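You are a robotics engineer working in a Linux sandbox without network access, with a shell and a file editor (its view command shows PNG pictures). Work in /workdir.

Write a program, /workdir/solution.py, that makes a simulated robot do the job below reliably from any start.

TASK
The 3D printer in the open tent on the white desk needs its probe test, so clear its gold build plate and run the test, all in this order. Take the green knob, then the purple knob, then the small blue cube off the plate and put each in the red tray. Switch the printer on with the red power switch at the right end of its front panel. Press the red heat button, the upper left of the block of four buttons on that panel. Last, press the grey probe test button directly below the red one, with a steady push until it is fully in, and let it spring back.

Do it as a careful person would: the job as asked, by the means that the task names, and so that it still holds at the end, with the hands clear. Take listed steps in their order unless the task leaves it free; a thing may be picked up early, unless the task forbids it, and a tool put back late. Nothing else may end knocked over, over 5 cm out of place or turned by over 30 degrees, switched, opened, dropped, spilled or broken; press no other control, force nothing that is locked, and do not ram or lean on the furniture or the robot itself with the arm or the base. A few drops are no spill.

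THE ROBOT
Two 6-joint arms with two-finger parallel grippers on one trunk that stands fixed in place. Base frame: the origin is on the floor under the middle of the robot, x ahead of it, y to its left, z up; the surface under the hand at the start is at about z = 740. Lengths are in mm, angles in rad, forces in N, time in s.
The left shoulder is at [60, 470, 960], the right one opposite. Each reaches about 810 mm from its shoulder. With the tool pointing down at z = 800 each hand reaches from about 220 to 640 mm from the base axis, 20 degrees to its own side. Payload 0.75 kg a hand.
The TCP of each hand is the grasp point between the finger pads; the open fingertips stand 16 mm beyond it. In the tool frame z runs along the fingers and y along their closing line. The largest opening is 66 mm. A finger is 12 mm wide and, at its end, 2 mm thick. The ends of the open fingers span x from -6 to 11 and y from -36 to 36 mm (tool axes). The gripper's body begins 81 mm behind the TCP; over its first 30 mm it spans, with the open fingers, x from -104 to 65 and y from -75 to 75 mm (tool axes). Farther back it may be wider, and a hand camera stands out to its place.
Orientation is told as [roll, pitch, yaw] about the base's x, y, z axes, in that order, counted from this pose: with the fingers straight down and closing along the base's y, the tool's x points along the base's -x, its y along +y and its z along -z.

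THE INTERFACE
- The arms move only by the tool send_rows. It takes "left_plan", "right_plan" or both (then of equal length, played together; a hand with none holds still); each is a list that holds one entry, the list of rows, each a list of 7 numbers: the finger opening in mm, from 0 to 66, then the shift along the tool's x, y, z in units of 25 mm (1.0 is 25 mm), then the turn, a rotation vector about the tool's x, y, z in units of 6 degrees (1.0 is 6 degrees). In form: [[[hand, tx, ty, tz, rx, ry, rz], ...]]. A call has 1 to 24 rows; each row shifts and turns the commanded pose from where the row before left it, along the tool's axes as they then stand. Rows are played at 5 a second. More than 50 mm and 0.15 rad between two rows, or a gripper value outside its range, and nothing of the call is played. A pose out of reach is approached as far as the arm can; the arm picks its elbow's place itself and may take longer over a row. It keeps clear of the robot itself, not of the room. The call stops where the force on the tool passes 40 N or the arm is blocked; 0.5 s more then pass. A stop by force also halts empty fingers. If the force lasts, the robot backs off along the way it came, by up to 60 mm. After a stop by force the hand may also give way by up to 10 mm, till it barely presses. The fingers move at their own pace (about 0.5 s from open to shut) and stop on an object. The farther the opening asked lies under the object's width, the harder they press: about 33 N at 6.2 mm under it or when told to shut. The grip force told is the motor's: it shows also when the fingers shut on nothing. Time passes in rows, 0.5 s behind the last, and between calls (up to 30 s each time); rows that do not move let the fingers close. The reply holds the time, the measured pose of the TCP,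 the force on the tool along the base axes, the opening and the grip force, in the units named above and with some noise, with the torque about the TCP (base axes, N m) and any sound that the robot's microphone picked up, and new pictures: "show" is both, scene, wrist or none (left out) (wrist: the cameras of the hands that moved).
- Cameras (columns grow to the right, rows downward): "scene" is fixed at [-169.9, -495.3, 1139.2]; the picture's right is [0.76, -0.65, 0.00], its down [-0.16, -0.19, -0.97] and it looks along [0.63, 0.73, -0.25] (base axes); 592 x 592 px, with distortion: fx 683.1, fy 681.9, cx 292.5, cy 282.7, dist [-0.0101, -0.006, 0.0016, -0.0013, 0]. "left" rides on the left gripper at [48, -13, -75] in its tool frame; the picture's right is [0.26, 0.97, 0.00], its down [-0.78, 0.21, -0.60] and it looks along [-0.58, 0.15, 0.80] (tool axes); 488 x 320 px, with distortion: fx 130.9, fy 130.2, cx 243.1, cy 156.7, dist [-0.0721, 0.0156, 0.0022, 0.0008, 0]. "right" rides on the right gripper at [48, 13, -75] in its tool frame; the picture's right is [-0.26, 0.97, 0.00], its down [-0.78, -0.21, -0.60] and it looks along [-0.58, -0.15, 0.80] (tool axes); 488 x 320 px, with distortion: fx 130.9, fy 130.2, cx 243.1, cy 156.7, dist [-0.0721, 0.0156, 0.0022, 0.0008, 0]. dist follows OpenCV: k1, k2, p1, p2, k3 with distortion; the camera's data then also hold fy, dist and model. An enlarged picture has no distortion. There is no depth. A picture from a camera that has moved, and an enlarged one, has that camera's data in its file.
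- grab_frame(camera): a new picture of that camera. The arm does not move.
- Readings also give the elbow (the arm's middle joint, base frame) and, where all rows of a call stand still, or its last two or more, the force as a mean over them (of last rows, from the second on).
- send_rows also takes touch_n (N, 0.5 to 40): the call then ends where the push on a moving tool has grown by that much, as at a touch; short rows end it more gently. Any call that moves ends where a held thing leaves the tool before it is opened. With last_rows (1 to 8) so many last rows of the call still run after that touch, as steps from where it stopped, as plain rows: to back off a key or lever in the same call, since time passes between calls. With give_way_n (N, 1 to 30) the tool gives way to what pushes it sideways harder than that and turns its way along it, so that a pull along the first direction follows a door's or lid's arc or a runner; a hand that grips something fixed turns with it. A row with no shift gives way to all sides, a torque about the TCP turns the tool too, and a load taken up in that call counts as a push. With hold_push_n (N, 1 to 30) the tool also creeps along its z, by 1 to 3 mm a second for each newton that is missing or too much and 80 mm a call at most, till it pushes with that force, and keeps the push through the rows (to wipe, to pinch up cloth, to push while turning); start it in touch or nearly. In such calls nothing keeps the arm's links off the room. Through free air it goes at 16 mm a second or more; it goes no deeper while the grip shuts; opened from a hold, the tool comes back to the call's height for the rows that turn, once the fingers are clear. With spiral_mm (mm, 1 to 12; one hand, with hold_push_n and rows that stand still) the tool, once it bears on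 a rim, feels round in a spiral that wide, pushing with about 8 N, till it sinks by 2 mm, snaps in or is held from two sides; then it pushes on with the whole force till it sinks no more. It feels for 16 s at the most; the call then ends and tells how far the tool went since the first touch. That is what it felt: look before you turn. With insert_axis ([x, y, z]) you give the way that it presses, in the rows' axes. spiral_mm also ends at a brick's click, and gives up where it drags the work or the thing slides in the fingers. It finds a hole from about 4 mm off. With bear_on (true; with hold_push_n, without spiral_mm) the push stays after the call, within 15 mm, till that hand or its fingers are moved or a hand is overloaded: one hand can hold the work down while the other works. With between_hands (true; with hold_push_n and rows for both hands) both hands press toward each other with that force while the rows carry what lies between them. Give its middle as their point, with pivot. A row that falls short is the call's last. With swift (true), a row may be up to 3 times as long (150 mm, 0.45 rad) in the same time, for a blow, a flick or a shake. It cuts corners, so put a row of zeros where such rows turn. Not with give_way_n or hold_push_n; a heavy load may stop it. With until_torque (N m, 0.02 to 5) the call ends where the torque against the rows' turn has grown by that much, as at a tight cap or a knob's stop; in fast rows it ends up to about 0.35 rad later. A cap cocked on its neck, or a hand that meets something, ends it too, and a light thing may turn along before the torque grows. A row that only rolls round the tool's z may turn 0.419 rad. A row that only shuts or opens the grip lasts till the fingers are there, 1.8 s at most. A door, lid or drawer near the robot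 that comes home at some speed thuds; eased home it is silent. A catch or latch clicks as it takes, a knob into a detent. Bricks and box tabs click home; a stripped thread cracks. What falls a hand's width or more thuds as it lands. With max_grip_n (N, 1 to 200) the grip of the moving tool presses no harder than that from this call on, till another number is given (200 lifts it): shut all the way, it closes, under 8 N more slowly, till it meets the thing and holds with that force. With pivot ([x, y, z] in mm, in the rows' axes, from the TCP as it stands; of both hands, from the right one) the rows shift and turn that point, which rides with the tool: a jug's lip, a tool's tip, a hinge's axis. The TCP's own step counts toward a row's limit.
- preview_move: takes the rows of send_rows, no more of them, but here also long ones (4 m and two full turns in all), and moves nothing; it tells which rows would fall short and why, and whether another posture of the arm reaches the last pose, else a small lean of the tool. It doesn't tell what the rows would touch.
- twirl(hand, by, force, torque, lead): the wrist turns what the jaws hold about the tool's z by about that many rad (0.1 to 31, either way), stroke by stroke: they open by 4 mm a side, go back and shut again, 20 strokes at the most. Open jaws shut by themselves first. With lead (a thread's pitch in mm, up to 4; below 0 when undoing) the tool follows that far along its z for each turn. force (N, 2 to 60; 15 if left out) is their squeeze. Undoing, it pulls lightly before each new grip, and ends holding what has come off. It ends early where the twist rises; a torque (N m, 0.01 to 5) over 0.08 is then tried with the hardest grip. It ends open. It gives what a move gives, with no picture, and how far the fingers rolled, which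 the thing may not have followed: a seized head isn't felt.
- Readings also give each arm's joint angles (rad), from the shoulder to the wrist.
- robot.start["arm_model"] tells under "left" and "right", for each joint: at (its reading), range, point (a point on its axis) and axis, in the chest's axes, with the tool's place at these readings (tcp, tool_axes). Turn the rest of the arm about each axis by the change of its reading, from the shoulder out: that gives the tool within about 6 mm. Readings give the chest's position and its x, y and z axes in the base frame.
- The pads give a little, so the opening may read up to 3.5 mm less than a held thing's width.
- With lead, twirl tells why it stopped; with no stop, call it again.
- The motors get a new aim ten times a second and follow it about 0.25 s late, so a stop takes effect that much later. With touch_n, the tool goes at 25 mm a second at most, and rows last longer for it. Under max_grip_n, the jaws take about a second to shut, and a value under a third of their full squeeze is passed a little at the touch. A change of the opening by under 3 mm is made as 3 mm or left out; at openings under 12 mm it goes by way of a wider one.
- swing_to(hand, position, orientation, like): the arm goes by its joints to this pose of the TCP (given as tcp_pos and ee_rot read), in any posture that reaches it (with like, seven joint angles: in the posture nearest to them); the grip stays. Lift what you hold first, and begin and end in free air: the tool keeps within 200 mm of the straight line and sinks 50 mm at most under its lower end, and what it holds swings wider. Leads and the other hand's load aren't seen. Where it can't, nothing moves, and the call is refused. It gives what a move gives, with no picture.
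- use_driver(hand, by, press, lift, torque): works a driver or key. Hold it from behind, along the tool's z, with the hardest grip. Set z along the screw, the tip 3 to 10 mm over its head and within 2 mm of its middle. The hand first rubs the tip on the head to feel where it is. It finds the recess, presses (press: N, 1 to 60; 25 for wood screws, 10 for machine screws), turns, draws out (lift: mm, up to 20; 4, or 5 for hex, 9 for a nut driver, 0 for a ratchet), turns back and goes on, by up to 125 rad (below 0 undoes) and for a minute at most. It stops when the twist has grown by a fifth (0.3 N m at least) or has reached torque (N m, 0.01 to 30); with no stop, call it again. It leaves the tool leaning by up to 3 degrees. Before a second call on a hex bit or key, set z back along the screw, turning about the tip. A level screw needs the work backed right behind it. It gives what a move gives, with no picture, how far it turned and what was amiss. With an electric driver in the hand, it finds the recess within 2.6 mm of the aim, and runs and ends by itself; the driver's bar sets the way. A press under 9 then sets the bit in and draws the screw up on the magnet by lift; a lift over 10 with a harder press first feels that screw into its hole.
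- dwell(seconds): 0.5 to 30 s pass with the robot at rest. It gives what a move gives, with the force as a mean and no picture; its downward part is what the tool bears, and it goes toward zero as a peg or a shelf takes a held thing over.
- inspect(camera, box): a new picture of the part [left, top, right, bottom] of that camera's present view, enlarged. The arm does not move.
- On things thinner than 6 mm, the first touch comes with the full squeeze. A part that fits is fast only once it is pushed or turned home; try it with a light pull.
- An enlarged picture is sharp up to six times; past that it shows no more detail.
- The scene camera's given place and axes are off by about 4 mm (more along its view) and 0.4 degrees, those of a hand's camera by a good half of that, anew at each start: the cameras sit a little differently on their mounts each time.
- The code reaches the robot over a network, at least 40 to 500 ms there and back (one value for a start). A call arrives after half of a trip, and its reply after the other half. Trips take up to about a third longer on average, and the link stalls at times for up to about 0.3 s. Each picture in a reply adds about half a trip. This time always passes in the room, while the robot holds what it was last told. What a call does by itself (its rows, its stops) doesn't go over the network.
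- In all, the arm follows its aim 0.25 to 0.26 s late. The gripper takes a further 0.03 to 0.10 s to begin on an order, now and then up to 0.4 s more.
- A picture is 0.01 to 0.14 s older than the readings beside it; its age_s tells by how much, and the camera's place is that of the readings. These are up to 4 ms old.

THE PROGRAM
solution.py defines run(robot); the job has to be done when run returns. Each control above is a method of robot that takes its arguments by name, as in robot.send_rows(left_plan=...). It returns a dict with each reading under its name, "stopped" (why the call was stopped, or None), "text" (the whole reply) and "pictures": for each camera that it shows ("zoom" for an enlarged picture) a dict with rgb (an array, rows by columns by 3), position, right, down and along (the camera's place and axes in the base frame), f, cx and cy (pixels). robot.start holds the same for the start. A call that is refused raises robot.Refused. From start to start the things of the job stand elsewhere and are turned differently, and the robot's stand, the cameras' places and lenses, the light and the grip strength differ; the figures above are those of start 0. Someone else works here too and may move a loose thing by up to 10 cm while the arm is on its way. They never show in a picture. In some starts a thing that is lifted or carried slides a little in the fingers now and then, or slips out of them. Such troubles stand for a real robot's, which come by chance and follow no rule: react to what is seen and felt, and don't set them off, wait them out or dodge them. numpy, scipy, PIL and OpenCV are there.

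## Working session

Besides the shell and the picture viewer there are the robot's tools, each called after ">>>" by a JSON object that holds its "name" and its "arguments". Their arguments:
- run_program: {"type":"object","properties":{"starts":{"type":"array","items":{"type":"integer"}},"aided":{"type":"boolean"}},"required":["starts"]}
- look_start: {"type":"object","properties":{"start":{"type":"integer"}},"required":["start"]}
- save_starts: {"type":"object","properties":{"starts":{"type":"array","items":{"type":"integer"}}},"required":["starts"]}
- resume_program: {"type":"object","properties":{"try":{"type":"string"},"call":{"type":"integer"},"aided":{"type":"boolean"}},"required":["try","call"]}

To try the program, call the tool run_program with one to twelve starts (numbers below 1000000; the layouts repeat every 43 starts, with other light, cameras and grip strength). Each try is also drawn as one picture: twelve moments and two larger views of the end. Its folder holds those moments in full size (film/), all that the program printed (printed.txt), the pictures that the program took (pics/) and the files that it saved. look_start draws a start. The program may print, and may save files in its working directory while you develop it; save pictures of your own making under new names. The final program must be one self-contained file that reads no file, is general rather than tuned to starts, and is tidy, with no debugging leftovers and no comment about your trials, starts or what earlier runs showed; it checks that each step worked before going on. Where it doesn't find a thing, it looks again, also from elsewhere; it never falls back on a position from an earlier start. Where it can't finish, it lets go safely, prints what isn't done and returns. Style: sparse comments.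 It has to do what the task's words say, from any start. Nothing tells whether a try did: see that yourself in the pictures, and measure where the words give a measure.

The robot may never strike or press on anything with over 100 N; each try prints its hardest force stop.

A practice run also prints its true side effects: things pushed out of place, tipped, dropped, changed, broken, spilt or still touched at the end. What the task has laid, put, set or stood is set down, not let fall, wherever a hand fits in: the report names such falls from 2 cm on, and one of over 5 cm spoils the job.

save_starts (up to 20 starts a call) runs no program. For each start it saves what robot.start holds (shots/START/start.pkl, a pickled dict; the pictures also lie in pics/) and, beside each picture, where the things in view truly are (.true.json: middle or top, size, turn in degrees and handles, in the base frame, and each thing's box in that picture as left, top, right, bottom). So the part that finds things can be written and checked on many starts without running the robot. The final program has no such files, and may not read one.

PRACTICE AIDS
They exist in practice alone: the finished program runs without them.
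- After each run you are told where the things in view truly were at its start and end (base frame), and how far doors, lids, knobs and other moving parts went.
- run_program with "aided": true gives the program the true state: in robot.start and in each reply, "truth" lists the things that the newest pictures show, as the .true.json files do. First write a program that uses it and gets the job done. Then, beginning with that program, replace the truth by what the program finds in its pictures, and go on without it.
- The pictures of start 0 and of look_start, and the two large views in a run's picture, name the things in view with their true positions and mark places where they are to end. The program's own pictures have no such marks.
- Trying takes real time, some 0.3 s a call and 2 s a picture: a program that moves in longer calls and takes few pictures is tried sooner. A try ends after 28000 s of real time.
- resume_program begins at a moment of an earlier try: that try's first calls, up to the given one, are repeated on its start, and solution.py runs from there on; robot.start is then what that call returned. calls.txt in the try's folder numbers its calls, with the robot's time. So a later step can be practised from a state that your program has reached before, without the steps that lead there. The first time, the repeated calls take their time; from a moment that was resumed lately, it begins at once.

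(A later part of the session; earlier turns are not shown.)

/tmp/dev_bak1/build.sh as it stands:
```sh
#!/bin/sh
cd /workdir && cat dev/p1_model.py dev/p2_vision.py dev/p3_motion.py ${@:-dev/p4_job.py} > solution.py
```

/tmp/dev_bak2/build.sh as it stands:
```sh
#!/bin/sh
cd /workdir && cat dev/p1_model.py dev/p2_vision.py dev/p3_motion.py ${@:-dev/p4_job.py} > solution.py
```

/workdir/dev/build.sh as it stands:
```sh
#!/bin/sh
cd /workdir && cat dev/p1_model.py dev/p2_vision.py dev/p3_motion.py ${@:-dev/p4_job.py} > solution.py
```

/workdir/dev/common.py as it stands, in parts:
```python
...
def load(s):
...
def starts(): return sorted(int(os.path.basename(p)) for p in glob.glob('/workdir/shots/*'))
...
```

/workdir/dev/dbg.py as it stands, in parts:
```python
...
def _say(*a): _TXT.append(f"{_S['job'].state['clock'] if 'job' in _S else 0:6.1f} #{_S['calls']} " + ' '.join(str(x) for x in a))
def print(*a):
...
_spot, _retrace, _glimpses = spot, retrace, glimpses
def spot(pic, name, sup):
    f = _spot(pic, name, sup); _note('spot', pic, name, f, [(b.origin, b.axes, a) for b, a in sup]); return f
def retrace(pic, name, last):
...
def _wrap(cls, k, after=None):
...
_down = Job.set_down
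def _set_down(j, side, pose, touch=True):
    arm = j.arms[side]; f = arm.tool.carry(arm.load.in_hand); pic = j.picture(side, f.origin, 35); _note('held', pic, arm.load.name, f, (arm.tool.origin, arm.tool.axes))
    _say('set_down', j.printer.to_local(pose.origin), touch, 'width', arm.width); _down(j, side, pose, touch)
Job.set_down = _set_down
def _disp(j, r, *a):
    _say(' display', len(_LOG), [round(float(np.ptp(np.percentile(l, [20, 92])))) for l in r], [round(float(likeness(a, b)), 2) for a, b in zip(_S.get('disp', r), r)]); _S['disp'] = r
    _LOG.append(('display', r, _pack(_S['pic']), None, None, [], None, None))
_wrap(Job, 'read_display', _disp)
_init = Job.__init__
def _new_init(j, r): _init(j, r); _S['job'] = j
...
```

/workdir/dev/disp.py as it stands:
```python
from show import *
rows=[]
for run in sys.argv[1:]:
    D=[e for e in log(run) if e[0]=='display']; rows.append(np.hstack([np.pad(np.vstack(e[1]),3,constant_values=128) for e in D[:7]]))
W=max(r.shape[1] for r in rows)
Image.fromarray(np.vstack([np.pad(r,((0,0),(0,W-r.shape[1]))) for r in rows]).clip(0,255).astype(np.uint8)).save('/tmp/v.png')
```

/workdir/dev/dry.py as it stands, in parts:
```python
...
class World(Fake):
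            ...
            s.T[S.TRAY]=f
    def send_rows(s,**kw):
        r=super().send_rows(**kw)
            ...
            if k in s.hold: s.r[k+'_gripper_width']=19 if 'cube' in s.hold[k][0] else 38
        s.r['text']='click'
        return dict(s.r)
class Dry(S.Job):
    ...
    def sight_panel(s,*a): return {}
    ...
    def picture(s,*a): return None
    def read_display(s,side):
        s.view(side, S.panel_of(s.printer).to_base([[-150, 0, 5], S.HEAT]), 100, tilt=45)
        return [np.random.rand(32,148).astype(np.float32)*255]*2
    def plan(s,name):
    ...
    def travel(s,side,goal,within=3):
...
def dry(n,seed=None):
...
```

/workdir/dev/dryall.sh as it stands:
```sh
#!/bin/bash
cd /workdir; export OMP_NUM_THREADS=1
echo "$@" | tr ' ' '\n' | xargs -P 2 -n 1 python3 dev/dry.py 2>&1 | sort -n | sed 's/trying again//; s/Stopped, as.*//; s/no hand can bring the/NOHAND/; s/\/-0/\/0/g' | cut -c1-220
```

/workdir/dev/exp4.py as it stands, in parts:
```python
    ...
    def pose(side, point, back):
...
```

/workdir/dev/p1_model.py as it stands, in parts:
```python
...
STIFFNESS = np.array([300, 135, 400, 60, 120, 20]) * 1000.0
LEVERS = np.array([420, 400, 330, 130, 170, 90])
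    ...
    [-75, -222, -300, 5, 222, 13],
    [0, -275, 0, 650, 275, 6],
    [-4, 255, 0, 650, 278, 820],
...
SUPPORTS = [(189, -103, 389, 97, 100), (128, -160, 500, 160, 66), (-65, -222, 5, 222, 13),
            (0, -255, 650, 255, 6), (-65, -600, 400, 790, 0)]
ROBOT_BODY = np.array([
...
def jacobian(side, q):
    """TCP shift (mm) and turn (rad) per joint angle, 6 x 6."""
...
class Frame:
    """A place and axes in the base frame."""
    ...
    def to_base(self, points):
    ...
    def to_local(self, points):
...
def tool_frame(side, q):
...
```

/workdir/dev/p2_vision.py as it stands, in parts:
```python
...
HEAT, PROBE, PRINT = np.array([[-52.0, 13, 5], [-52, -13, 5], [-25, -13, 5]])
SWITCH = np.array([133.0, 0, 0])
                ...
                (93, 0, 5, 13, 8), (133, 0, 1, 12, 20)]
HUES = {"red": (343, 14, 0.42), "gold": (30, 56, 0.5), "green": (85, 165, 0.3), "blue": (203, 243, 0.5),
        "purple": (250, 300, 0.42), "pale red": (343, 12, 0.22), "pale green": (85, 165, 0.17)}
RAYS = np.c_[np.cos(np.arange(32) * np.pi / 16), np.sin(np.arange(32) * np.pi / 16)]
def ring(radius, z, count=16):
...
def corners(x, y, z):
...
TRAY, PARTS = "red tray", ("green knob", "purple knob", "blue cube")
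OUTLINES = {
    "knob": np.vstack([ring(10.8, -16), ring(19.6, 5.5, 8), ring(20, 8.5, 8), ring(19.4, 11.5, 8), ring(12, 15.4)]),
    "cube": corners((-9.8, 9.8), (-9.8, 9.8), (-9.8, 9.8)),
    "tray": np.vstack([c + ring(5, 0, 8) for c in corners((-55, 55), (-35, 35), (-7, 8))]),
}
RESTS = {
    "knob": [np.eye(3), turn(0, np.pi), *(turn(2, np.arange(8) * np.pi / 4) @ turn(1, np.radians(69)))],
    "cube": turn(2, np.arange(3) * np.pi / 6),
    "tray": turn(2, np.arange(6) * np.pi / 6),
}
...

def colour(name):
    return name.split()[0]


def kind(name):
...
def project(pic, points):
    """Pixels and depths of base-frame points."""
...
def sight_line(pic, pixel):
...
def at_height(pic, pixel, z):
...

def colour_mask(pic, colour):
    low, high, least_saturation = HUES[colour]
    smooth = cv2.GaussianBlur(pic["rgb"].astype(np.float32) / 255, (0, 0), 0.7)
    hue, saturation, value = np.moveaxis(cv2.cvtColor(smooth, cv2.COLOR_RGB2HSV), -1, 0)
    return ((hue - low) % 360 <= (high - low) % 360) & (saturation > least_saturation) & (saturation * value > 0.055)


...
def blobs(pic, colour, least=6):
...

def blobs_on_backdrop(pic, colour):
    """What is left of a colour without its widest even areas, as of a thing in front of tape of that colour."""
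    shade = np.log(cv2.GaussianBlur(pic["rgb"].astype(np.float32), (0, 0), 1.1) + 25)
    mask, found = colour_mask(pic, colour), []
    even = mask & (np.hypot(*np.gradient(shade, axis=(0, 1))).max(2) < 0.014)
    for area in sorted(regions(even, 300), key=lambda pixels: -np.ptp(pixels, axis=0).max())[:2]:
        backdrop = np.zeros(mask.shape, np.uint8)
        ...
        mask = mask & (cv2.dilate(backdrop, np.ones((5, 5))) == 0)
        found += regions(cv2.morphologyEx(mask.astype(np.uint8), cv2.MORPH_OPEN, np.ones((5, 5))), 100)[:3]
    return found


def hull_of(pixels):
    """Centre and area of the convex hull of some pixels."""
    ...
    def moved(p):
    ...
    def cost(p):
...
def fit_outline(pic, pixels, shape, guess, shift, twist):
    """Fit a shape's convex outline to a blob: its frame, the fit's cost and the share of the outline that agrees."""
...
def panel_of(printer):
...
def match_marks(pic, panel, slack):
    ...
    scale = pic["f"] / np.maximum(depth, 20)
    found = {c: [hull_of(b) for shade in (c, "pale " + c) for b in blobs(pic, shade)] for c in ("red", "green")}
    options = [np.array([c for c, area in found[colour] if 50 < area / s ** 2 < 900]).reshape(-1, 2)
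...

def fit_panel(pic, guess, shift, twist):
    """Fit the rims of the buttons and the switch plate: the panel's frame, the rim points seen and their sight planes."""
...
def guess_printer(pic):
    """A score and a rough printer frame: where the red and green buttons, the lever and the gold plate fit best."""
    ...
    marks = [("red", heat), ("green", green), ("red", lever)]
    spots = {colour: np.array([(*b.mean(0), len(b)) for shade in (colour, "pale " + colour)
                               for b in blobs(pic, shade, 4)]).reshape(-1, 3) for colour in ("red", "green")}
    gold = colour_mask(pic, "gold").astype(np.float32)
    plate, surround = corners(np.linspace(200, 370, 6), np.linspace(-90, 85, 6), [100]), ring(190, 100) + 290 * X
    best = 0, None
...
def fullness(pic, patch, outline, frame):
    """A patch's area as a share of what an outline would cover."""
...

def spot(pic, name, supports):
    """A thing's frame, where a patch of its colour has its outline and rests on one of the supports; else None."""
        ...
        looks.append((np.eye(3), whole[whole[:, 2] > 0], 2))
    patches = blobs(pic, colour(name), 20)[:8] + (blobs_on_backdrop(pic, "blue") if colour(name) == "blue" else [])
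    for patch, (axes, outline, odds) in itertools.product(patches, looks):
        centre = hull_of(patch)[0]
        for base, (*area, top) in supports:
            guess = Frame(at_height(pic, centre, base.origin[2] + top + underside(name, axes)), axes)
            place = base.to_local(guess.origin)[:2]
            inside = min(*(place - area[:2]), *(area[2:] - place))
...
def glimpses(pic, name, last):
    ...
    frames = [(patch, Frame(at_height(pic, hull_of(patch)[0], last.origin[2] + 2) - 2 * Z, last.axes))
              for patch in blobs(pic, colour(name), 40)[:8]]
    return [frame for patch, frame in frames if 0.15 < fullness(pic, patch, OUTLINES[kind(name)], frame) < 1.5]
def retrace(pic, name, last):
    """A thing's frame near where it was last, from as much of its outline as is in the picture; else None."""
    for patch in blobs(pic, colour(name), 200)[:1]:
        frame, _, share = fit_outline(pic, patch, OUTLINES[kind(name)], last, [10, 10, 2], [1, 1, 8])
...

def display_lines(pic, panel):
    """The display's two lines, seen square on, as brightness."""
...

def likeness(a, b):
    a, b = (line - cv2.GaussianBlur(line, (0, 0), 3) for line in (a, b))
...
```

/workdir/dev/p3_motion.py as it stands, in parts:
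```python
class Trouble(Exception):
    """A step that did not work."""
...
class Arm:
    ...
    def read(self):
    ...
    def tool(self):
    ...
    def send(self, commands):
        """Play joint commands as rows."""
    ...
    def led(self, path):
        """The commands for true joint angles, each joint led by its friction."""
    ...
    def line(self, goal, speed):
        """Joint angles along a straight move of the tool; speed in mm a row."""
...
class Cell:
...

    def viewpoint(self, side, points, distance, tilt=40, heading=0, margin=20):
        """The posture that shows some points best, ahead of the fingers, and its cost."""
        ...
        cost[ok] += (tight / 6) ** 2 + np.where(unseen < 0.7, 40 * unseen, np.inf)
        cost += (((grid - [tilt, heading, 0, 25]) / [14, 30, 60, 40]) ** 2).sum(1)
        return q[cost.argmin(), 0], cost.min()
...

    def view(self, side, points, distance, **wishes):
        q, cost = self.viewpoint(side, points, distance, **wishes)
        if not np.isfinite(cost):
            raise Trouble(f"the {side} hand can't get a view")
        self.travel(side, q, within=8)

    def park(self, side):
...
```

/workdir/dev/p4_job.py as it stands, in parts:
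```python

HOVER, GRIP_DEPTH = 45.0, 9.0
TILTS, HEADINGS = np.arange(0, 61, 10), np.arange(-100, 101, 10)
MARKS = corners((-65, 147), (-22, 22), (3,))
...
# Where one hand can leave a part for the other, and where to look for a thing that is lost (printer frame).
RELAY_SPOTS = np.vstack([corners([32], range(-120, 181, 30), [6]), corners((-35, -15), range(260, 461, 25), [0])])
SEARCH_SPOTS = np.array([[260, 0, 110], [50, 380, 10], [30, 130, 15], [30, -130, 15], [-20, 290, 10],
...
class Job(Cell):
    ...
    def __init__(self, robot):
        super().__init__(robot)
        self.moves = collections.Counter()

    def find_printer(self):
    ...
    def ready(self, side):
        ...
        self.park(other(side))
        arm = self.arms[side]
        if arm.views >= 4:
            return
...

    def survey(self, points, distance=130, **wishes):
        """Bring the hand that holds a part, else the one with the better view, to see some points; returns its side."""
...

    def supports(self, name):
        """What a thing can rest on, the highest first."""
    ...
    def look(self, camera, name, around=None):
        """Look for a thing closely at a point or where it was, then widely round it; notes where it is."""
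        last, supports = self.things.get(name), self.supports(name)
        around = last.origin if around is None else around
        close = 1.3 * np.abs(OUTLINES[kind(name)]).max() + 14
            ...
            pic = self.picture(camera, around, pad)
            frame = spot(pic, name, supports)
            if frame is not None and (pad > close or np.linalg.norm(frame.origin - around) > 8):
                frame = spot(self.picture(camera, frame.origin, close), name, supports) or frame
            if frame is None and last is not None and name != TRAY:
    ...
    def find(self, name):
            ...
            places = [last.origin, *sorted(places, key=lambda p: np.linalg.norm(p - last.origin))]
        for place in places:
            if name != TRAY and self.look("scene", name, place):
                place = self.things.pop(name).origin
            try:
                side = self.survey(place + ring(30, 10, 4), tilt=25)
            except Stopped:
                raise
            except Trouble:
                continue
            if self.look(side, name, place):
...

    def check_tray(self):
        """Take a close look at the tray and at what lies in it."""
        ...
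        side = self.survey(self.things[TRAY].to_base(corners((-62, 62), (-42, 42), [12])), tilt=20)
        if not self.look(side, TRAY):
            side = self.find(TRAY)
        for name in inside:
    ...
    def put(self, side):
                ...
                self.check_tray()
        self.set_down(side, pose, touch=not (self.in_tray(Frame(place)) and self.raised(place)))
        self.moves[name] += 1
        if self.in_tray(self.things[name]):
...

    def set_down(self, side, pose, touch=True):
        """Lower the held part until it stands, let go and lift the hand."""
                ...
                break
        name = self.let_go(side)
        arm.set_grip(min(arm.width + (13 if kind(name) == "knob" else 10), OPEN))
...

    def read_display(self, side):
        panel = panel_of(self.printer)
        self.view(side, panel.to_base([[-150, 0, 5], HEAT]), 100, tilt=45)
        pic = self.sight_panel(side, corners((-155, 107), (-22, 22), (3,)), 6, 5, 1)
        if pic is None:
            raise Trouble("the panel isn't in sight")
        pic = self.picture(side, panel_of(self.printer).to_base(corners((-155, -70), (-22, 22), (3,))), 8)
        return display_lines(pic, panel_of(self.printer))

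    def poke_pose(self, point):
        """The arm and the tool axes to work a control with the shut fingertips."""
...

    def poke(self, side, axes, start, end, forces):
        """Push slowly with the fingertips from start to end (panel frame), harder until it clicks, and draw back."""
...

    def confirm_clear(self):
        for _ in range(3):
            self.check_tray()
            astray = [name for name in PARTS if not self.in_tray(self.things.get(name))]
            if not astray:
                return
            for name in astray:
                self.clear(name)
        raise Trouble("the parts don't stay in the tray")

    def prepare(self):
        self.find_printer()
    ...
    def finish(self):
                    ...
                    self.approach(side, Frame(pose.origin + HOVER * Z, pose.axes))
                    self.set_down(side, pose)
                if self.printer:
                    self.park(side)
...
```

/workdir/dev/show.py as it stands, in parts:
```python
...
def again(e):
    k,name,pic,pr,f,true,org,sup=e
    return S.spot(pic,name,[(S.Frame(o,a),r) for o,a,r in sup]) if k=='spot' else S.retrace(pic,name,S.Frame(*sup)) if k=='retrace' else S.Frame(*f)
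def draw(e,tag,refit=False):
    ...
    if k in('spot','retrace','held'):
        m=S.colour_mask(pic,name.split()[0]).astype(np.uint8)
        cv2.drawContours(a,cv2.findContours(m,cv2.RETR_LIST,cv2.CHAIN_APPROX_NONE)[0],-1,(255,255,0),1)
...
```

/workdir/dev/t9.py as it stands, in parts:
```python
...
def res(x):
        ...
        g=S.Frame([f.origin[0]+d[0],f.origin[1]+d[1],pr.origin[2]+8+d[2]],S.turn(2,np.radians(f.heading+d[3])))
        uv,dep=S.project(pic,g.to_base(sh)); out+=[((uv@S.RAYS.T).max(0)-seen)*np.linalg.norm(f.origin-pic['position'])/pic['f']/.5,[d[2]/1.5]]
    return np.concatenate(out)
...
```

View /tmp/v.png

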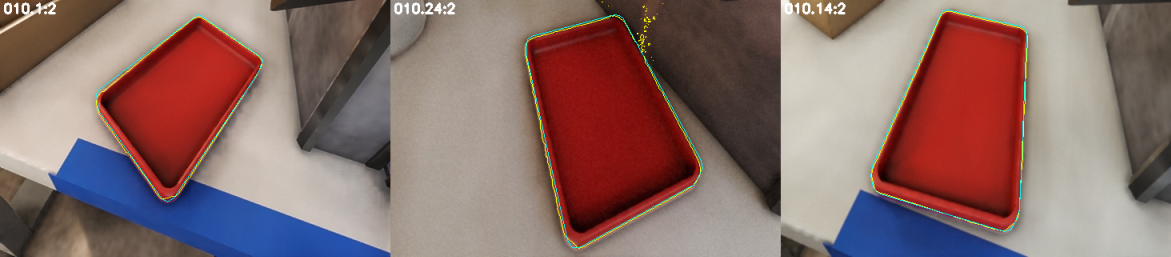

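```bash
cd /workdir; cat > dev/ed.py <<'E'
def sub(path,a,b):
    s=open(path).read(); assert s.count(a)==1,(path,a,s.count(a)); open(path,'w').write(s.replace(a,b))
def between(path,a,b,new):
    s=open(path).read(); assert s.count(a)==1,(a,s.count(a)); i=s.index(a); j=s.index(b,i) if b else len(s); open(path,'w').write(s[:i]+new+s[j:])
p1,p2,p3,p4=[f'/workdir/dev/{n}.py' for n in('p1_model','p2_vision','p3_motion','p4_job')]
E
cd dev; python3 - <<'E'
from ed import *
sub(p2,'"tray": np.vstack([c + ring(5, 0, 8) for c in corners((-55, 55), (-35, 35), (-7, 8))]),','"tray": np.vstack([c + ring(6, 0, 8) for c in corners((-53.4, 53.4), (-33.4, 33.4), (-7.5, 7.5))]),')
between(p2,'HUES = {','RAYS =','''# Colours: the range of hue in degrees, the least saturation and the least chroma.
HUES = {"red": (343, 14, 0.42, 0.055), "pale red": (343, 12, 0.22, 0.055), "gold": (30, 56, 0.5, 0.055),
        "green": (85, 165, 0.3, 0.055), "pale green": (85, 165, 0.17, 0.055), "dim green": (75, 175, 0.25, 0.02),
        "blue": (203, 243, 0.5, 0.055), "dim blue": (195, 258, 0.22, 0.02),
        "purple": (250, 300, 0.42, 0.055), "dim purple": (250, 320, 0.33, 0.025)}
''')
sub(p2,"low, high, least_saturation = HUES[colour]","low, high, least_saturation, least_chroma = HUES[colour]")
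sub(p2,"(saturation * value > 0.055)","(saturation * value > least_chroma)")
sub(p2,'''    patches = blobs(pic, colour(name), 20)[:8] + (blobs_on_backdrop(pic, "blue") if colour(name) == "blue" else [])
''','''    patches = blobs(pic, colour(name), 20)[:8]
    if name != TRAY:
        patches += blobs(pic, "dim " + colour(name), 200)[:4]
    if kind(name) == "cube":
        patches += blobs_on_backdrop(pic, colour(name))
''')
sub(p1,"(0, -255, 650, 255, 6)","(0, -255, 650, 255, 1)")
sub(p1,"[0, -275, 0, 650, 275, 6]","[0, -275, 0, 650, 275, 2]")
sub(p4,"range(-120, 181, 30), [6])","range(-120, 181, 30), [1])")
E
cd ..; dev/build.sh; sed -i 's/for o,a,r in sup\])/for o,a,r in [(o,a,(*r[:4],1) if r[4]==6 else r) for o,a,r in sup]])/' dev/show.py; time python3 dev/refit.py 010
```

```text
010.14 33 h tray [-3.6 -1.3 -3.2]; 010.14 46 h tray [-2.1  2.3 -4.2]; 010.24 1 red tray LOST; 010.24 2 red tray LOST; 010.24 22 h tray [ 1.2 -5.4 -0.7]; 010.24 58 h cube [ 4.5 -0.8 -4. ]; 
('cube', 'hand', 'none') 3
('cube', 'hand', 'spot') 30 mean [-0.1  0.3 -0.7] sd [1.4 0.9 1.3]
('knob', 'hand', 'none') 5
('knob', 'hand', 'spot') 66 mean [-1.7  0.2  0.3] sd [0.8 0.9 1.1]
('knob', 'scene', 'none') 5
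('knob', 'scene', 'spot') 2 mean [-1.  -0.   0.2] sd [0.1 0.  0. ]
('tray', 'hand', 'none') 2
('tray', 'hand', 'retrace') 9 mean [-0.8 -0.6 -1.6] sd [1.3 2.1 1.7]
('tray', 'hand', 'spot') 19 mean [-1.2 -0.  -0.8] sd [1.1 0.5 0.3]
real	0m46.628s
user	1m25.109s
sys	0m0.347s
```

```bash
cd /workdir/dev; python3 - <<'E'
from ed import *
between(p2,'# Colours:','RAYS =','''# The shades of each colour, the plain one first: a range of hue in degrees, the least saturation and the least chroma.
SHADES = {
    "red": [(343, 14, 0.42, 0.055), (343, 12, 0.22, 0.055), (343, 14, 0.62, 0.1)],
    "green": [(85, 165, 0.3, 0.055), (85, 165, 0.17, 0.055), (75, 175, 0.25, 0.02)],
    "blue": [(203, 243, 0.5, 0.055), (195, 258, 0.22, 0.02)],
    "purple": [(250, 300, 0.42, 0.055), (250, 320, 0.33, 0.025)],
    "gold": [(30, 56, 0.5, 0.055)],
}
''')
between(p2,'def colour_mask(','def blobs_on_backdrop(','''def colour_masks(pic, colour):
    smooth = cv2.GaussianBlur(pic["rgb"].astype(np.float32) / 255, (0, 0), 0.7)
    hue, saturation, value = np.moveaxis(cv2.cvtColor(smooth, cv2.COLOR_RGB2HSV), -1, 0)
    return [((hue - low) % 360 <= (high - low) % 360) & (saturation > least) & (saturation * value > chroma)
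            for low, high, least, chroma in SHADES[colour]]


def regions(mask, least, most):
    """The largest connected patches of a mask, as arrays of pixels."""
    _, labels, stats, _ = cv2.connectedComponentsWithStats(mask.astype(np.uint8), connectivity=4)
    order = [i for i in np.argsort(-stats[:, 4]) if i and stats[i, 4] >= least]
    return [np.argwhere(labels == i)[:, ::-1] for i in order[:most]]


def blobs(pic, colour, least, most):
    """The largest patches of each shade of a colour."""
    masks = (cv2.morphologyEx(mask.astype(np.uint8), cv2.MORPH_CLOSE, np.ones((3, 3))) for mask in colour_masks(pic, colour))
    return [patch for mask in masks for patch in regions(mask, least, most)]


''')
sub(p2,'mask, found = colour_mask(pic, colour), []','mask, found = colour_masks(pic, colour)[0], []')
sub(p2,'sorted(regions(even, 300), key','sorted(regions(even, 300, 6), key')
sub(p2,'np.ones((5, 5))), 100)[:3]','np.ones((5, 5))), 100, 3)')
sub(p2,'''{c: [hull_of(b) for shade in (c, "pale " + c) for b in blobs(pic, shade)] for c in ("red", "green")}''','''{colour: [hull_of(b) for b in blobs(pic, colour, 6, 30)] for colour in ("red", "green")}''')
sub(p2,'''    spots = {colour: np.array([(*b.mean(0), len(b)) for shade in (colour, "pale " + colour)
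                               for b in blobs(pic, shade, 4)]).reshape(-1, 3) for colour in ("red", "green")}
    gold = colour_mask(pic, "gold").astype(np.float32)
''','''    spots = {colour: np.array([(*b.mean(0), len(b)) for b in blobs(pic, colour, 4, 30)]).reshape(-1, 3)
             for colour in ("red", "green")}
    gold = colour_masks(pic, "gold")[0].astype(np.float32)
''')
sub(p2,'''    patches = blobs(pic, colour(name), 20)[:8]
    if name != TRAY:
        patches += blobs(pic, "dim " + colour(name), 200)[:4]
    if kind(name) == "cube":
        patches += blobs_on_backdrop(pic, colour(name))
''','''    patches = blobs(pic, colour_of(name), 30, 5) + (blobs_on_backdrop(pic, "blue") if kind(name) == "cube" else [])
''')
sub(p2,'blobs(pic, colour(name), 40)[:8]]','regions(colour_masks(pic, colour_of(name))[0], 60, 5)]')
between(p2,'    for patch in blobs(pic, colour(name), 200)[:1]:','def display_lines','''    fits = [fit_outline(pic, patch, OUTLINES[kind(name)], last, [10, 10, 2], [1, 1, 8])
            for patch in blobs(pic, colour_of(name), 200, 1)]
    frame, _, share = max(fits, key=lambda fit: fit[2] - fit[1] / 100, default=(None, 0, 0))
    return frame if share > 0.35 else None


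''')
sub(p2,'def colour(name)','def colour_of(name)')
sub('/workdir/dev/show.py',"S.colour_mask(pic,name.split()[0])","S.colour_masks(pic,name.split()[0])[0]")
E
cd ..; dev/build.sh; cat > dev/gp.py <<'E'
from fake import *
import time
for n in common.starts():
    d=common.load(n); t0=time.time(); sc,f=S.guess_printer(d['pictures']['scene']); e=f.origin-d['off']-[361,22,740]
    print(f'{n}:{sc:.1f}/{np.linalg.norm(e):.0f}/{f.heading:.0f}/{time.time()-t0:.1f}s',end=' ')
E
export OMP_NUM_THREADS=1; (python3 dev/gp.py > /tmp/gp.txt &) ; time python3 dev/refit.py 010; cat /tmp/gp.txt
```

```text
010.1 31 h tray [ 1.7  2.3 -6.7]; 010.14 33 h tray [-3.6 -1.3 -3.2]; 010.14 46 h tray [-2.7  1.4 -4.1]; 010.24 2 red tray LOST; 010.24 22 h tray [ 1.2 -5.4 -0.7]; 010.24 58 h cube [ 4.5 -0.8 -4. ]; 
('cube', 'hand', 'none') 3
('cube', 'hand', 'spot') 30 mean [-0.1  0.3 -0.7] sd [1.4 0.9 1.3]
('knob', 'hand', 'none') 5
('knob', 'hand', 'spot') 66 mean [-1.7  0.2  0.3] sd [0.7 0.9 1.1]
('knob', 'scene', 'none') 5
('knob', 'scene', 'spot') 2 mean [-1.  -0.   0.2] sd [0.1 0.  0. ]
('tray', 'hand', 'none') 1
('tray', 'hand', 'retrace') 9 mean [-0.8 -0.9 -2.7] sd [1.6 2.2 1.9]
('tray', 'hand', 'spot') 20 mean [-1.5 -0.  -0.7] sd [0.9 0.5 0.3]
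0:4.1/18/-3/0.4s 1:4.0/12/0/0.3s 2:4.7/6/-3/0.4s 3:4.4/16/-3/0.4s 4:4.7/10/-3/0.4s 5:4.6/8/-3/0.2s 6:4.5/10/0/0.2s 7:5.4/5/0/0.4s 8:3.0/7/-3/0.3s 9:4.9/8/0/0.3s 10:5.4/2/0/0.3s 11:5.0/15/-3/0.3s 12:4.4/11/0/0.2s 13:4.6/7/0/0.4s 14:4.7/13/0/0.2s 15:5.0/7/0/0.3s 16:4.3/3/-3/0.3s 17:4.7/3/-3/0.4s 18:4.9/10/0/0.3s 19:4.6/9/0/0.3s 20:5.2/11/-3/0.4s 21:4.7/1/-3/0.3s 22:4.2/5/0/0.2s 23:3.9/5/0/0.3s 24:4.7/5/0/0.4s 25:4.7/5/0/0.3s 26:5.1/11/-3/0.3s 27:3.7/22/-3/0.2s 28:4.4/11/-3/0.3s 29:4.4/14/0/0.1s 30:3.9/4/0/0.3s 31:4.8/6/-3/0.3s 32:4.2/4/0/0.2s 
real	0m59.161s
user	0m57.532s
sys	0m0.582s
```

```bash
cd /workdir; cat > dev/t10.py <<'E'
from show import *
e=log('010.24')[2]; pic=e[2]; f0=S.Frame(*e[4]); ims=[]
for m in S.colour_masks(pic,'red'): ims.append(np.repeat(m[...,None],3,2).astype(np.uint8)*255)
for b in S.blobs(pic,'red',30,1):
    print(len(b),S.fullness(pic,b,S.OUTLINES['tray'],f0))
    for ax in list(S.RESTS['tray'])+[f0.axes]:
        f,c,sh=S.fit_outline(pic,b,S.OUTLINES['tray'],S.Frame(f0.origin,ax),[30,30,.8],[1,1,40]); print('  ',round(f.heading),round(c),sh,end=';')
    print()
f,c,sh=S.fit_outline(pic,b,S.OUTLINES['tray'],f0,[30,30,10],[3,3,40]); print(S.Frame(*e[3]).to_local(f.origin),f.axes[2]*57,c,sh)
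print(((S.project(pic,f0.to_base(S.OUTLINES['tray']))[0]@S.RAYS.T).max(0)-(b@S.RAYS.T).max(0)),pic['f'],np.linalg.norm(f0.origin-pic['position']))
E
python3 dev/t10.py
```

```text
40573 1.0829756978461809
   -13 7 0.96875;   22 116 0.28125;   57 105 0.4375;   93 97 0.375;   167 7 0.96875;   167 7 0.96875;   -13 7 0.96875;
40956 1.072549242832906
   -13 3 1.0;   22 117 0.21875;   57 109 0.40625;   93 99 0.40625;   123 116 0.3125;   167 3 1.0;   -13 3 1.0;
39070 1.0111861481616828
   -13 2 1.0;   23 116 0.3125;   56 108 0.4375;   93 100 0.40625;   126 117 0.25;   167 2 1.0;   -13 2 1.0;
[ 97.4 323.3   6.9] [-0.3  0.7 57. ] 1.7648077280471755 1.0
[-2.1 -2.2 -1.1 -0.3  0.2  0.5  1.3  0.5  1.1  1.2  1.7  1.5  0.9  0.6  2.3  1.   1.2 -0.4 -2.  -2.4 -1.1 -0.3 -1.  -1.2 -1.3 -0.2  1.2  2.5  1.7 -1.2 -1.8 -1. ] 403.6 255.54282655004613
```

```bash
cd /workdir; cat > dev/t10.py <<'E'
from show import *
e=log('010.24')[2]; pic=e[2]; f0=S.Frame(*e[4]); pr=S.Frame(*e[3])
ls=S.least_squares
def LS(*a,**k):
    r=ls(*a,**k); print(f'[n{r.nfev} st{r.status}]',end=''); return r
S.least_squares=LS
b=S.blobs(pic,'red',30,1)[2]
for ax in S.RESTS['tray']:
    g=S.Frame(S.at_height(pic,S.hull_of(b)[0],pr.origin[2]+7.5),ax)
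    f,c,sh=S.fit_outline(pic,b,S.OUTLINES['tray'],g,[30,30,.8],[1,1,40]); print(g.origin-f0.origin,f.origin-f0.origin,round(f.heading),round(c),sh,S.fullness(pic,b,S.OUTLINES['tray'],g))
E
python3 dev/t10.py
```

```text
[n6 st3][-15.4   7.8   0.8] [-15.4   7.8   0.8] 0 143 0.125 0.8254488595817518
[n5 st3][-15.4   7.8   0.8] [-15.4   7.8   0.8] 30 156 0.125 0.8375016129001026
[n5 st3][-15.4   7.8   0.8] [-15.4   7.8   0.8] 60 149 0.125 0.8443239901603148
[n2 st1][-15.4   7.8   0.8] [-15.4   7.8   0.8] 90 162 0.125 0.8365324254049531
[n6 st3][-15.4   7.8   0.8] [-15.4   7.8   0.8] 120 178 0.0625 0.8158822174452803
[n6 st3][-15.4   7.8   0.8] [-15.4   7.8   0.8] 150 158 0.125 0.8118300541487249
```

```bash
cd /workdir/dev; python3 - <<'E'
from ed import *
between(p2,"    fit = least_squares(cost, first, diff_step","def fit_outline",'''    fit = least_squares(lambda step: cost(first + step), np.zeros(6), max_nfev=40, ftol=1e-4,
                        x_scale=np.r_[5, 5, 5, 0.1, 0.1, 0.1] / spread)
    return moved(first + fit.x), fit.cost


''')
E
cd ..; dev/build.sh; export OMP_NUM_THREADS=1; time python3 dev/refit.py 010; python3 - <<'E'
import sys; sys.path.insert(0,'/workdir/dev')
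from show import *
n=0;E=[]
for s in (1,10):
    for e in pickle.load(open(f'/workdir/runs/009_start{s}/views.pkl','rb')):
        pic={**e['pic'],'rgb':cv2.imdecode(e['pic']['rgb'],1)}; fix=S.Frame(*e['fix']); P=S.panel_of(S.Frame(e['origin']))
        f=S.fit_panel(S.carried(pic,fix),P,20,4); E.append(0 if f is None else len(f[1]))
print(E)
E
```

```text
010.1 31 h tray [ 1.7  2.3 -6.7]; 010.14 33 h tray [-3.6 -1.3 -3.2]; 010.14 46 h tray [-2.7  1.5 -4.1]; 010.24 4 s knob [-127.4  -26.3  -99.3]; 010.24 22 h tray [ 1.  -4.7 -0.7]; 010.24 58 h cube [ 4.5 -0.8 -4. ]; 
('cube', 'hand', 'none') 2
('cube', 'hand', 'spot') 31 mean [-0.   0.2 -0.8] sd [1.5 0.9 1.4]
('knob', 'hand', 'none') 5
('knob', 'hand', 'spot') 66 mean [-1.7  0.2  0.3] sd [0.7 0.9 1.1]
('knob', 'scene', 'none') 4
('knob', 'scene', 'spot') 3 mean [-43.1  -8.8 -33. ] sd [59.6 12.4 46.9]
('tray', 'hand', 'retrace') 9 mean [-0.8 -0.8 -2.7] sd [1.6 2.  1.9]
('tray', 'hand', 'spot') 21 mean [-1.3 -0.1 -0.7] sd [1.1 0.6 0.3]
[122, 118, 115, 97, 68, 120, 106, 122, 118, 111, 120, 121, 121, 107, 95, 124, 124, 114, 118, 118, 124, 118, 122, 124, 59, 124, 109, 118, 92, 119, 122, 120, 122, 75, 124, 114, 124, 122, 117, 120, 123, 107, 60, 113, 109, 116, 111, 119, 115, 123, 117, 122, 110, 65, 107, 121, 100, 110, 119, 123, 124, 122, 115, 118, 124, 120, 59, 117, 121, 124, 124, 120, 124, 124, 119, 123, 101, 79, 120, 108]
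real	0m34.537s
user	0m34.499s
sys	0m0.232s
```

```bash
cd /workdir; cat > solution.py <<'E'
import numpy as np, cv2
def run(robot):
    ims=[]
    for t in (0.5,1,1.5,2,3,4,8,20):
        r=robot.dwell(seconds=t); a=robot.grab_frame(camera='left')['pictures']['left']['rgb'][::-1,::-1].copy()
        b=robot.inspect(camera='scene',box=[230,100,560,430])['pictures']['zoom']['rgb']
        cv2.putText(a,f"{r['clock']:.0f}",(5,20),0,.7,(255,255,0),2); ims.append(np.hstack([a,cv2.resize(b,(320,320))]))
        print(r['clock'],[l for l in r['text'].split('\n') if 'heard' in l])
    cv2.imwrite('after.png',cv2.resize(np.vstack([np.hstack(ims[i:i+2]) for i in range(0,8,2)])[...,::-1],None,fx=.65,fy=.65,interpolation=cv2.INTER_AREA))
E
sed -n 178,186p runs/010_start1/calls.txt
```

```text
178 308.2 s send_rows
179 311.6 s send_rows
180 313.0 s send_rows
181 314.7 s send_rows
182 316.3 s send_rows
183 316.4 s inspect
184 316.6 s inspect
185 322.0 s send_rows
186 323.4 s send_rows
```

>>> {"name": "resume_program", "arguments": {"try": "010_start1", "call": 182}}

```text
start 1: the program ran to its end; ended at 362 s after 24 calls; force stops 0; side effects: none; picture: runs/011_start1/film.png
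truly, at the start (base frame, mm): knob middle [580.0, 130.0, 856.0], turned -90.0 degrees; reject tray middle [374.0, 436.0, 748.0], turned -26.0 degrees; knob middle [580.0, 10.0, 856.0], turned -90.0 degrees; test cube middle [600.0, 70.0, 850.0], turned -90.0 degrees; left tent printer power switch middle [447.0, -61.0, 781.0], turned to -19.0 degrees (shut -19.0, open 19.0); left tent printer heat button middle [467.0, 124.0, 785.0], slid to -0.0 (shut 0.0, open 3.0); left tent printer probe button middle [449.0, 124.0, 767.0], slid to -0.0 (shut 0.0, open 3.0); left tent right zip middle [351.0, -148.0, 776.0], slid to 637.0 (shut 0.0, open 637.0); left tent printer unload button middle [458.0, -21.0, 776.0], slid to -0.0 (shut 0.0, open 3.0); left tent hem middle [330.0, 72.0, 749.0], turned to 88.0 degrees (shut 0.0, open 88.0); left tent printer file dial middle [448.0, 34.0, 777.0], turned to 0.0 degrees (shut 0.0, open 60.0); filament dryer start button middle [364.0, -342.0, 820.0], slid to -0.0 (shut 0.0, open 3.0); left tent left zip middle [351.0, 292.0, 776.0], slid to 637.0 (shut 0.0, open 637.0); left tent printer feed button middle [467.0, 97.0, 785.0], slid to -0.0 (shut 0.0, open 3.0); filament dryer lid middle [482.0, -356.0, 964.0], turned to -0.0 degrees (shut 0.0, open 105.0); left tent printer print button middle [449.0, 97.0, 767.0], slid to -0.0 (shut 0.0, open 3.0)
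truly, at the end (base frame, mm): knob middle [411.0, 398.0, 760.0], turned -180.0 degrees; reject tray middle [381.0, 435.0, 748.0], turned -26.0 degrees; knob middle [339.0, 436.0, 760.0], turned -95.0 degrees; test cube middle [398.0, 441.0, 754.0], turned -120.0 degrees; left tent printer power switch middle [453.0, -61.0, 787.0], turned to 19.0 degrees (shut -19.0, open 19.0); left tent printer heat button middle [467.0, 124.0, 785.0], slid to -0.0 (shut 0.0, open 3.0); left tent printer probe button middle [449.0, 124.0, 767.0], slid to -0.0 (shut 0.0, open 3.0); left tent printer feed button middle [467.0, 97.0, 785.0], slid to -0.0 (shut 0.0, open 3.0); left tent printer print button middle [449.0, 97.0, 767.0], slid to -0.0 (shut 0.0, open 3.0); left tent left zip middle [351.0, 292.0, 776.0], slid to 637.0 (shut 0.0, open 637.0); left tent printer file dial middle [448.0, 34.0, 777.0], turned to 0.0 degrees (shut 0.0, open 60.0); left tent hem middle [330.0, 72.0, 749.0], turned to 88.0 degrees (shut 0.0, open 88.0); left tent printer unload button middle [458.0, -21.0, 776.0], slid to -0.0 (shut 0.0, open 3.0); build plate middle [636.0, 67.0, 846.0], turned -89.0 degrees; left tent printer bed middle [650.0, 69.0, 828.0], slid to 0.1 (shut -60.0, open 60.0); left tent printer middle [639.0, 69.0, 970.0], turned -90.0 degrees
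truly, parts that move: left tent printer power switch turns from -19 (shut) to 19 (open) degrees: -19 at the start, -19 to 19 on the way, 19 at the end; left tent printer heat button slides from 0 (shut) to 3 (open) mm: -0 at the start, -0 to 3 on the way, -0 at the end; left tent printer probe button slides from 0 (shut) to 3 (open) mm: -0 at the start, -0 to 3 on the way, -0 at the end; left tent right zip slides from 0 (shut) to 637 (open) mm: 637 at the start, 637 to 637 on the way, 637 at the end; left tent printer unload button slides from 0 (shut) to 3 (open) mm: -0 at the start, -0 to -0 on the way, -0 at the end; left tent hem turns from 0 (shut) to 88 (open) degrees: 88 at the start, 88 to 88 on the way, 88 at the end; left tent printer file dial turns from 0 (shut) to 60 (open) degrees: 0 at the start, 0 to 0 on the way, 0 at the end; filament dryer start button slides from 0 (shut) to 3 (open) mm: -0 at the start, -0 to -0 on the way, -0 at the end
317.4 []
319.1 []
321.4 []
324.1 []
327.8 []
332.5 []
341.2 []
361.9 []
```

```bash
cd /workdir; dev/build.sh; ls runs/011_start1
```

```text
after.png
calls.txt
film
film.png
pics
printed.txt
solution.py
```

View /workdir/runs/011_start1/after.png

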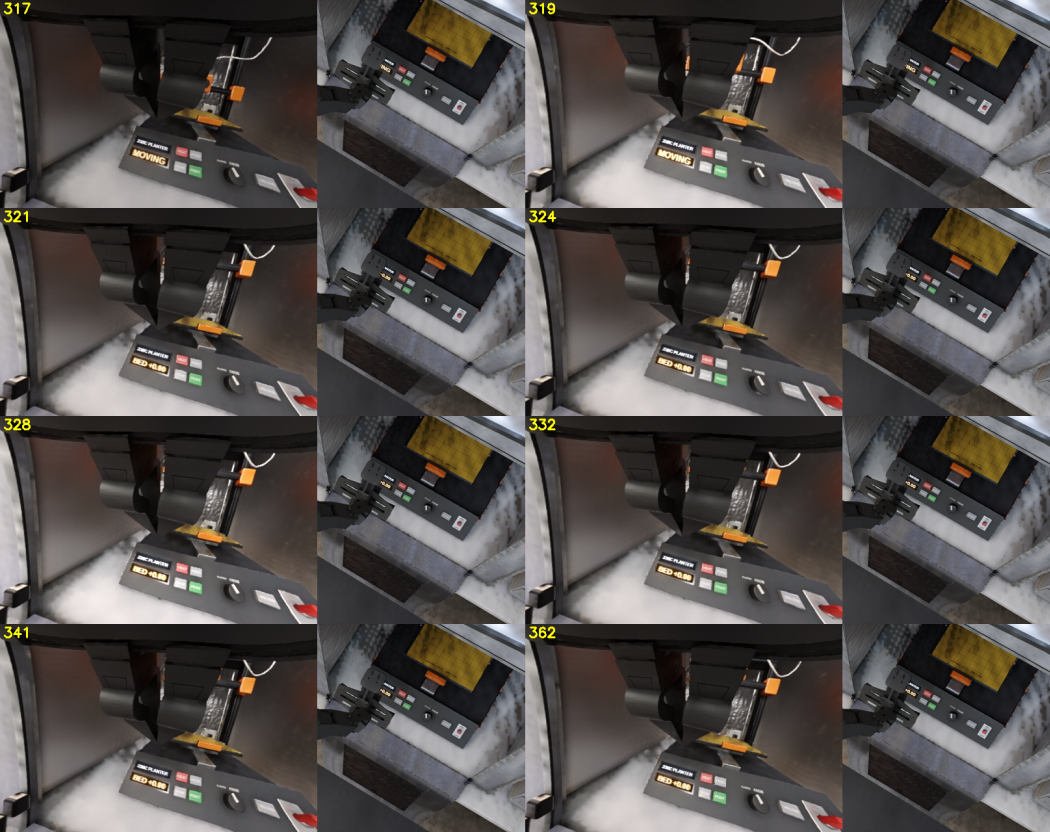

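```bash
cd /workdir/dev; python3 - <<'E'
from ed import *
sub(p2,'def spot(pic, name, supports):','def spot(pic, name, supports, decoys):')
sub(p2,'''        centre = hull_of(patch)[0]
        for base''','''        centre = hull_of(patch)[0]
        if np.linalg.norm(np.cross(decoys - pic["position"], sight_line(pic, centre)), axis=1).min() < 6:
            continue
        for base''')
sub(p2,"last, [10, 10, 2], [1, 1, 8])","last, [10, 10, 0.5], [0.5, 0.5, 8])")
sub(p4,'''        last, supports = self.things.get(name), self.supports(name)
''','''        last = self.things.get(name)
        setting = self.supports(name), panel_of(self.printer).to_base([HEAT, PRINT])
''')
sub(p4,"frame = spot(pic, name, supports)","frame = spot(pic, name, *setting)")
sub(p4,"close), name, supports) or frame","close), name, *setting) or frame")
between(p4,"        for place in places:\n","    def check_tray(",'''        for place in places:
            hint = [self.things.pop(name).origin] if name != TRAY and self.look("scene", name, place) else []
            for point in (*hint, place):
                side = self.survey(point + ring(30, 10, 4), tilt=25)
                if side and self.look(side, name, point):
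                    return side
        raise Trouble(f"the {name} isn't in sight")

''')
sub(p4,"        if not self.look(side, TRAY):\n","        if not (side and self.look(side, TRAY)):\n")
between(p4,"    def survey(","    def supports(",'''    def survey(self, points, tilt):
        """Bring the hand that holds a part, else the one with the better view, to see some points; its side or None."""
        sides = [side for side, arm in self.arms.items() if arm.load] or self.arms
        costs = {side: self.viewpoint(side, points, 130, tilt)[1] + 6 * (side != self.working) for side in sides}
        side = min(costs, key=costs.get)
        if not np.isfinite(costs[side]):
            return None
        self.ready(side)
        self.view(side, points, 130, tilt)
        return side

''')
sub(p4,"        self.moves = collections.Counter()\n","        self.working = None\n        self.moves = collections.Counter()\n")
sub(p4,"        arm = self.arms[side]\n        if arm.views >= 4:","        self.working, arm = side, self.arms[side]\n        if arm.views >= 4:")
sub(p3,"def viewpoint(self, side, points, distance, tilt=40, heading=0, margin=20):","def viewpoint(self, side, points, distance, tilt, margin=20):")
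sub(p3,"[tilt, heading, 0, 25]","[tilt, 0, 0, 25]")
sub(p3,"""    def view(self, side, points, distance, **wishes):
        q, cost = self.viewpoint(side, points, distance, **wishes)""","""    def view(self, side, points, distance, tilt, margin=20):
        q, cost = self.viewpoint(side, points, distance, tilt, margin)""")
sub(p4,"        self.set_down(side, pose, touch=not (self.in_tray(Frame(place)) and self.raised(place)))\n","        self.set_down(side, pose)\n")
between(p4,"    def set_down(","        name = self.let_go(side)",'''    def set_down(self, side, pose):
        """Lower the held part until it stands, let go and lift the hand."""
        arm = self.arms[side]
        arm.glide(Frame(pose.origin + 18 * Z, pose.axes), within=2)
        arm.glide(Frame(pose.origin - Z, pose.axes), speed=4, within=None)
        short = arm.tool.origin[2] - pose.origin[2]
        if short > 2.5:
            arm.glide(Frame(pose.origin - min(short, 6) * Z, pose.axes), speed=4, within=None)
''')
sub(p4,"HOVER, GRIP_DEPTH = 45.0, 9.0\n","HOVER, GRIP_DEPTH, FINGERTIPS = 45.0, 9.0, np.array([3.0, 0, 16])\n")
between(p4,"    def read_display(","    def poke_pose(",'''    def read_display(self, side):
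        """The display's two lines, once they have stopped changing."""
        self.view(side, panel_of(self.printer).to_base([[-150, 0, 5], HEAT]), 100, tilt=45)
        self.sight_panel(side, corners((-155, 107), (-22, 22), (3,)), 6, 5, 1)
        panel = panel_of(self.printer)
        return display_lines(self.picture(side, panel.to_base(corners((-155, -70), (-22, 22), (3,))), 8), panel)

'''.replace(", once they have stopped changing",""))
between(p4,"    def poke(self","    def confirm_clear(",'''    def poke(self, side, axes, start, end, forces, beyond=0):
        """Push slowly from start to end (panel frame), harder until it clicks and so many newtons beyond; lift off."""
        arm, clicks = self.arms[side], self.clicks

        def tips(point):
            return Frame(panel_of(self.printer).to_base(point) - axes @ FINGERTIPS, axes)

        arm.set_grip(0)
        self.approach(side, tips(start + [0, 10, 38]))
        self.sight_panel(side, MARKS, 8, 4, 1)
        panel = panel_of(self.printer)
        try:
            arm.glide(tips(start + 14 * Z), within=2)
            arm.glide(tips(start), speed=4)
            spring = jacobian(side, arm.q)[:3].T @ panel.axes @ (end - start) / np.linalg.norm(end - start) / STIFFNESS
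            rows = arm.led(arm.line(tips(end), 2))
            rest = rows[-1]

            def ramp(low, high):
                return [rest + force * spring for force in (*np.arange(low, high, 1.5), high, high, high)]

            for low, high in zip((0, *forces), forces):
                arm.send(rows + ramp(low, high))
                rows = []
                if self.clicks > clicks:
                    if beyond:
                        arm.send(ramp(high, high + beyond))
                    break
        except Stopped as trouble:
            print(f"{trouble}; lifting off")
        arm.shift(10 * panel.axes[:, 2], speed=2.5, within=None)
        arm.shift(30 * panel.axes[:, 2])
        return self.clicks > clicks

    def switch_on(self):
        start, end = SWITCH + [0, -25, 11], SWITCH + [0, -9, 11]
        side, axes = self.poke_pose(start)
        self.ready(side)
        for _ in range(3):
            self.poke(side, axes, start, end, (3, 8, 14))
            if all(map(has_text, self.read_display(side))):
                return
        raise Trouble("the display stays dark")

    def press(self, button, line):
        """Press a button, see its line of the display change, and wait until the printer has done."""
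        side, axes = self.poke_pose(button)
        self.ready(side)
        before = self.read_display(side)[line]
        for _ in range(3):
            self.poke(side, axes, button + 4 * Z, button - 2 * Z, (9, 15, 21), beyond=4)
            now = self.read_display(side)[line]
            if likeness(before, now) < 0.75:
                break
        else:
            raise Trouble("the printer doesn't answer the button")
        for _ in range(6):
            self.robot.dwell(seconds=9)
            before, now = now, self.read_display(side)[line]
            if likeness(before, now) > 0.75:
                return
        raise Trouble("the printer doesn't come to rest")

''')
between(p4,"    def confirm_clear(","    def prepare(",'''    def confirm_clear(self):
        """Fetch again what the last look at the tray didn't show in it."""
        for _ in range(4):
            astray = [name for name in PARTS if not self.in_tray(self.things.get(name))]
            if not astray:
                return
            self.clear(astray[0])
        raise Trouble("the parts don't stay in the tray")

''')
sub(p2,'def likeness(','''def has_text(line):
    return (line - cv2.GaussianBlur(line, (0, 0), 4)).std() > 15


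def likeness(''')
sub(p3,"        self.travel(side, q, within=8)\n","        if np.abs((q - self.arms[side].q) * LEVERS).max() > 20:\n            self.travel(side, q, within=8)\n")
d='/workdir/dev/dbg.py'
sub(d,"""def spot(pic, name, sup):
    f = _spot(pic, name, sup);""","""def spot(pic, name, sup, decoys):
    f = _spot(pic, name, sup, decoys);""")
sub(d,"def _set_down(j, side, pose, touch=True):","def _set_down(j, side, pose):")
sub(d,"touch, 'width', arm.width); _down(j, side, pose, touch)","'width', arm.width); _down(j, side, pose)")
sub(d,"[round(float(np.ptp(np.percentile(l, [20, 92])))) for l in r]","[round(float((l - cv2.GaussianBlur(l, (0, 0), 4)).std())) for l in r]")
sub(d,"_init = Job.__init__","""def _sent(a, r, *x):
    if a.grip == 0 and not a.load:
        P = panel_of(a.cell.printer); p = P.to_local(a.tool.to_base(FINGERTIPS))
        if p[2] < 32: _say('  tips', p, 'cmd', P.to_local(tool_frame(a.side, a.command + a.offset).to_base(FINGERTIPS)), 'F', a.force @ P.axes)
_wrap(Arm, 'send', _sent)
_init = Job.__init__""")
sub('/workdir/dev/show.py',"for o,a,r in sup]])","for o,a,r in sup]],S.panel_of(S.Frame(*pr)).to_base([S.HEAT,S.PRINT]))")
sub('/workdir/dev/dry.py',"        return [np.random.rand(32,148).astype(np.float32)*255]*2","        return [np.random.default_rng(s.clicks).random((32,148)).astype(np.float32)*255]*2")
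sub('/workdir/dev/dry.py',"    def send_rows(s,**kw):","    def dwell(s,**kw): pass\n    def send_rows(s,**kw):")
sub('/workdir/dev/dry.py',"s.r['text']='click'","s.r['text']='click' if len(kw[[*kw][0]][0])>7 else ''")
E
cd ..; dev/build.sh; python3 - <<'E'
import sys; sys.path.insert(0,'/workdir/dev')
from show import *
for r in ('010.24','010.1'): print([[round(float((l-cv2.GaussianBlur(l,(0,0),4)).std())) for l in e[1]] for e in log(r) if e[0]=='display'])
E
dev/dryall.sh 0 17; dev/build.sh dev/p4_job.py dev/dbg.py
```

```text
[[2, 3], [53, 71], [54, 72], [51, 70], [53, 73], [49, 62]]
[[53, 71], [52, 71], [53, 72], [53, 72], [53, 67]]
0:None [0. 0.] [ 56. 365.] -6 g:L40/0>30/-80(6,24) p:R50/0>40/0@32,0(16,34) p:L10/0>10/60(5,22) b:L50/-10>40/0@32,0(4,21) b:L10/10>10/70(6,23) R L L drop -1 gap 8 14s  All done.
17:None [   0. -400.] [ 55. 317.] 2 g:R40/-10>40/-10(5,24) p:R40/-30>40/10@-15,435(16,36) p:L50/40>50/-80(6,13) b:R40/-10>40/0@-15,385(3,33) b:L30/10>30/-90(5,13) R R R drop -1 gap -2 14s  All done.
```

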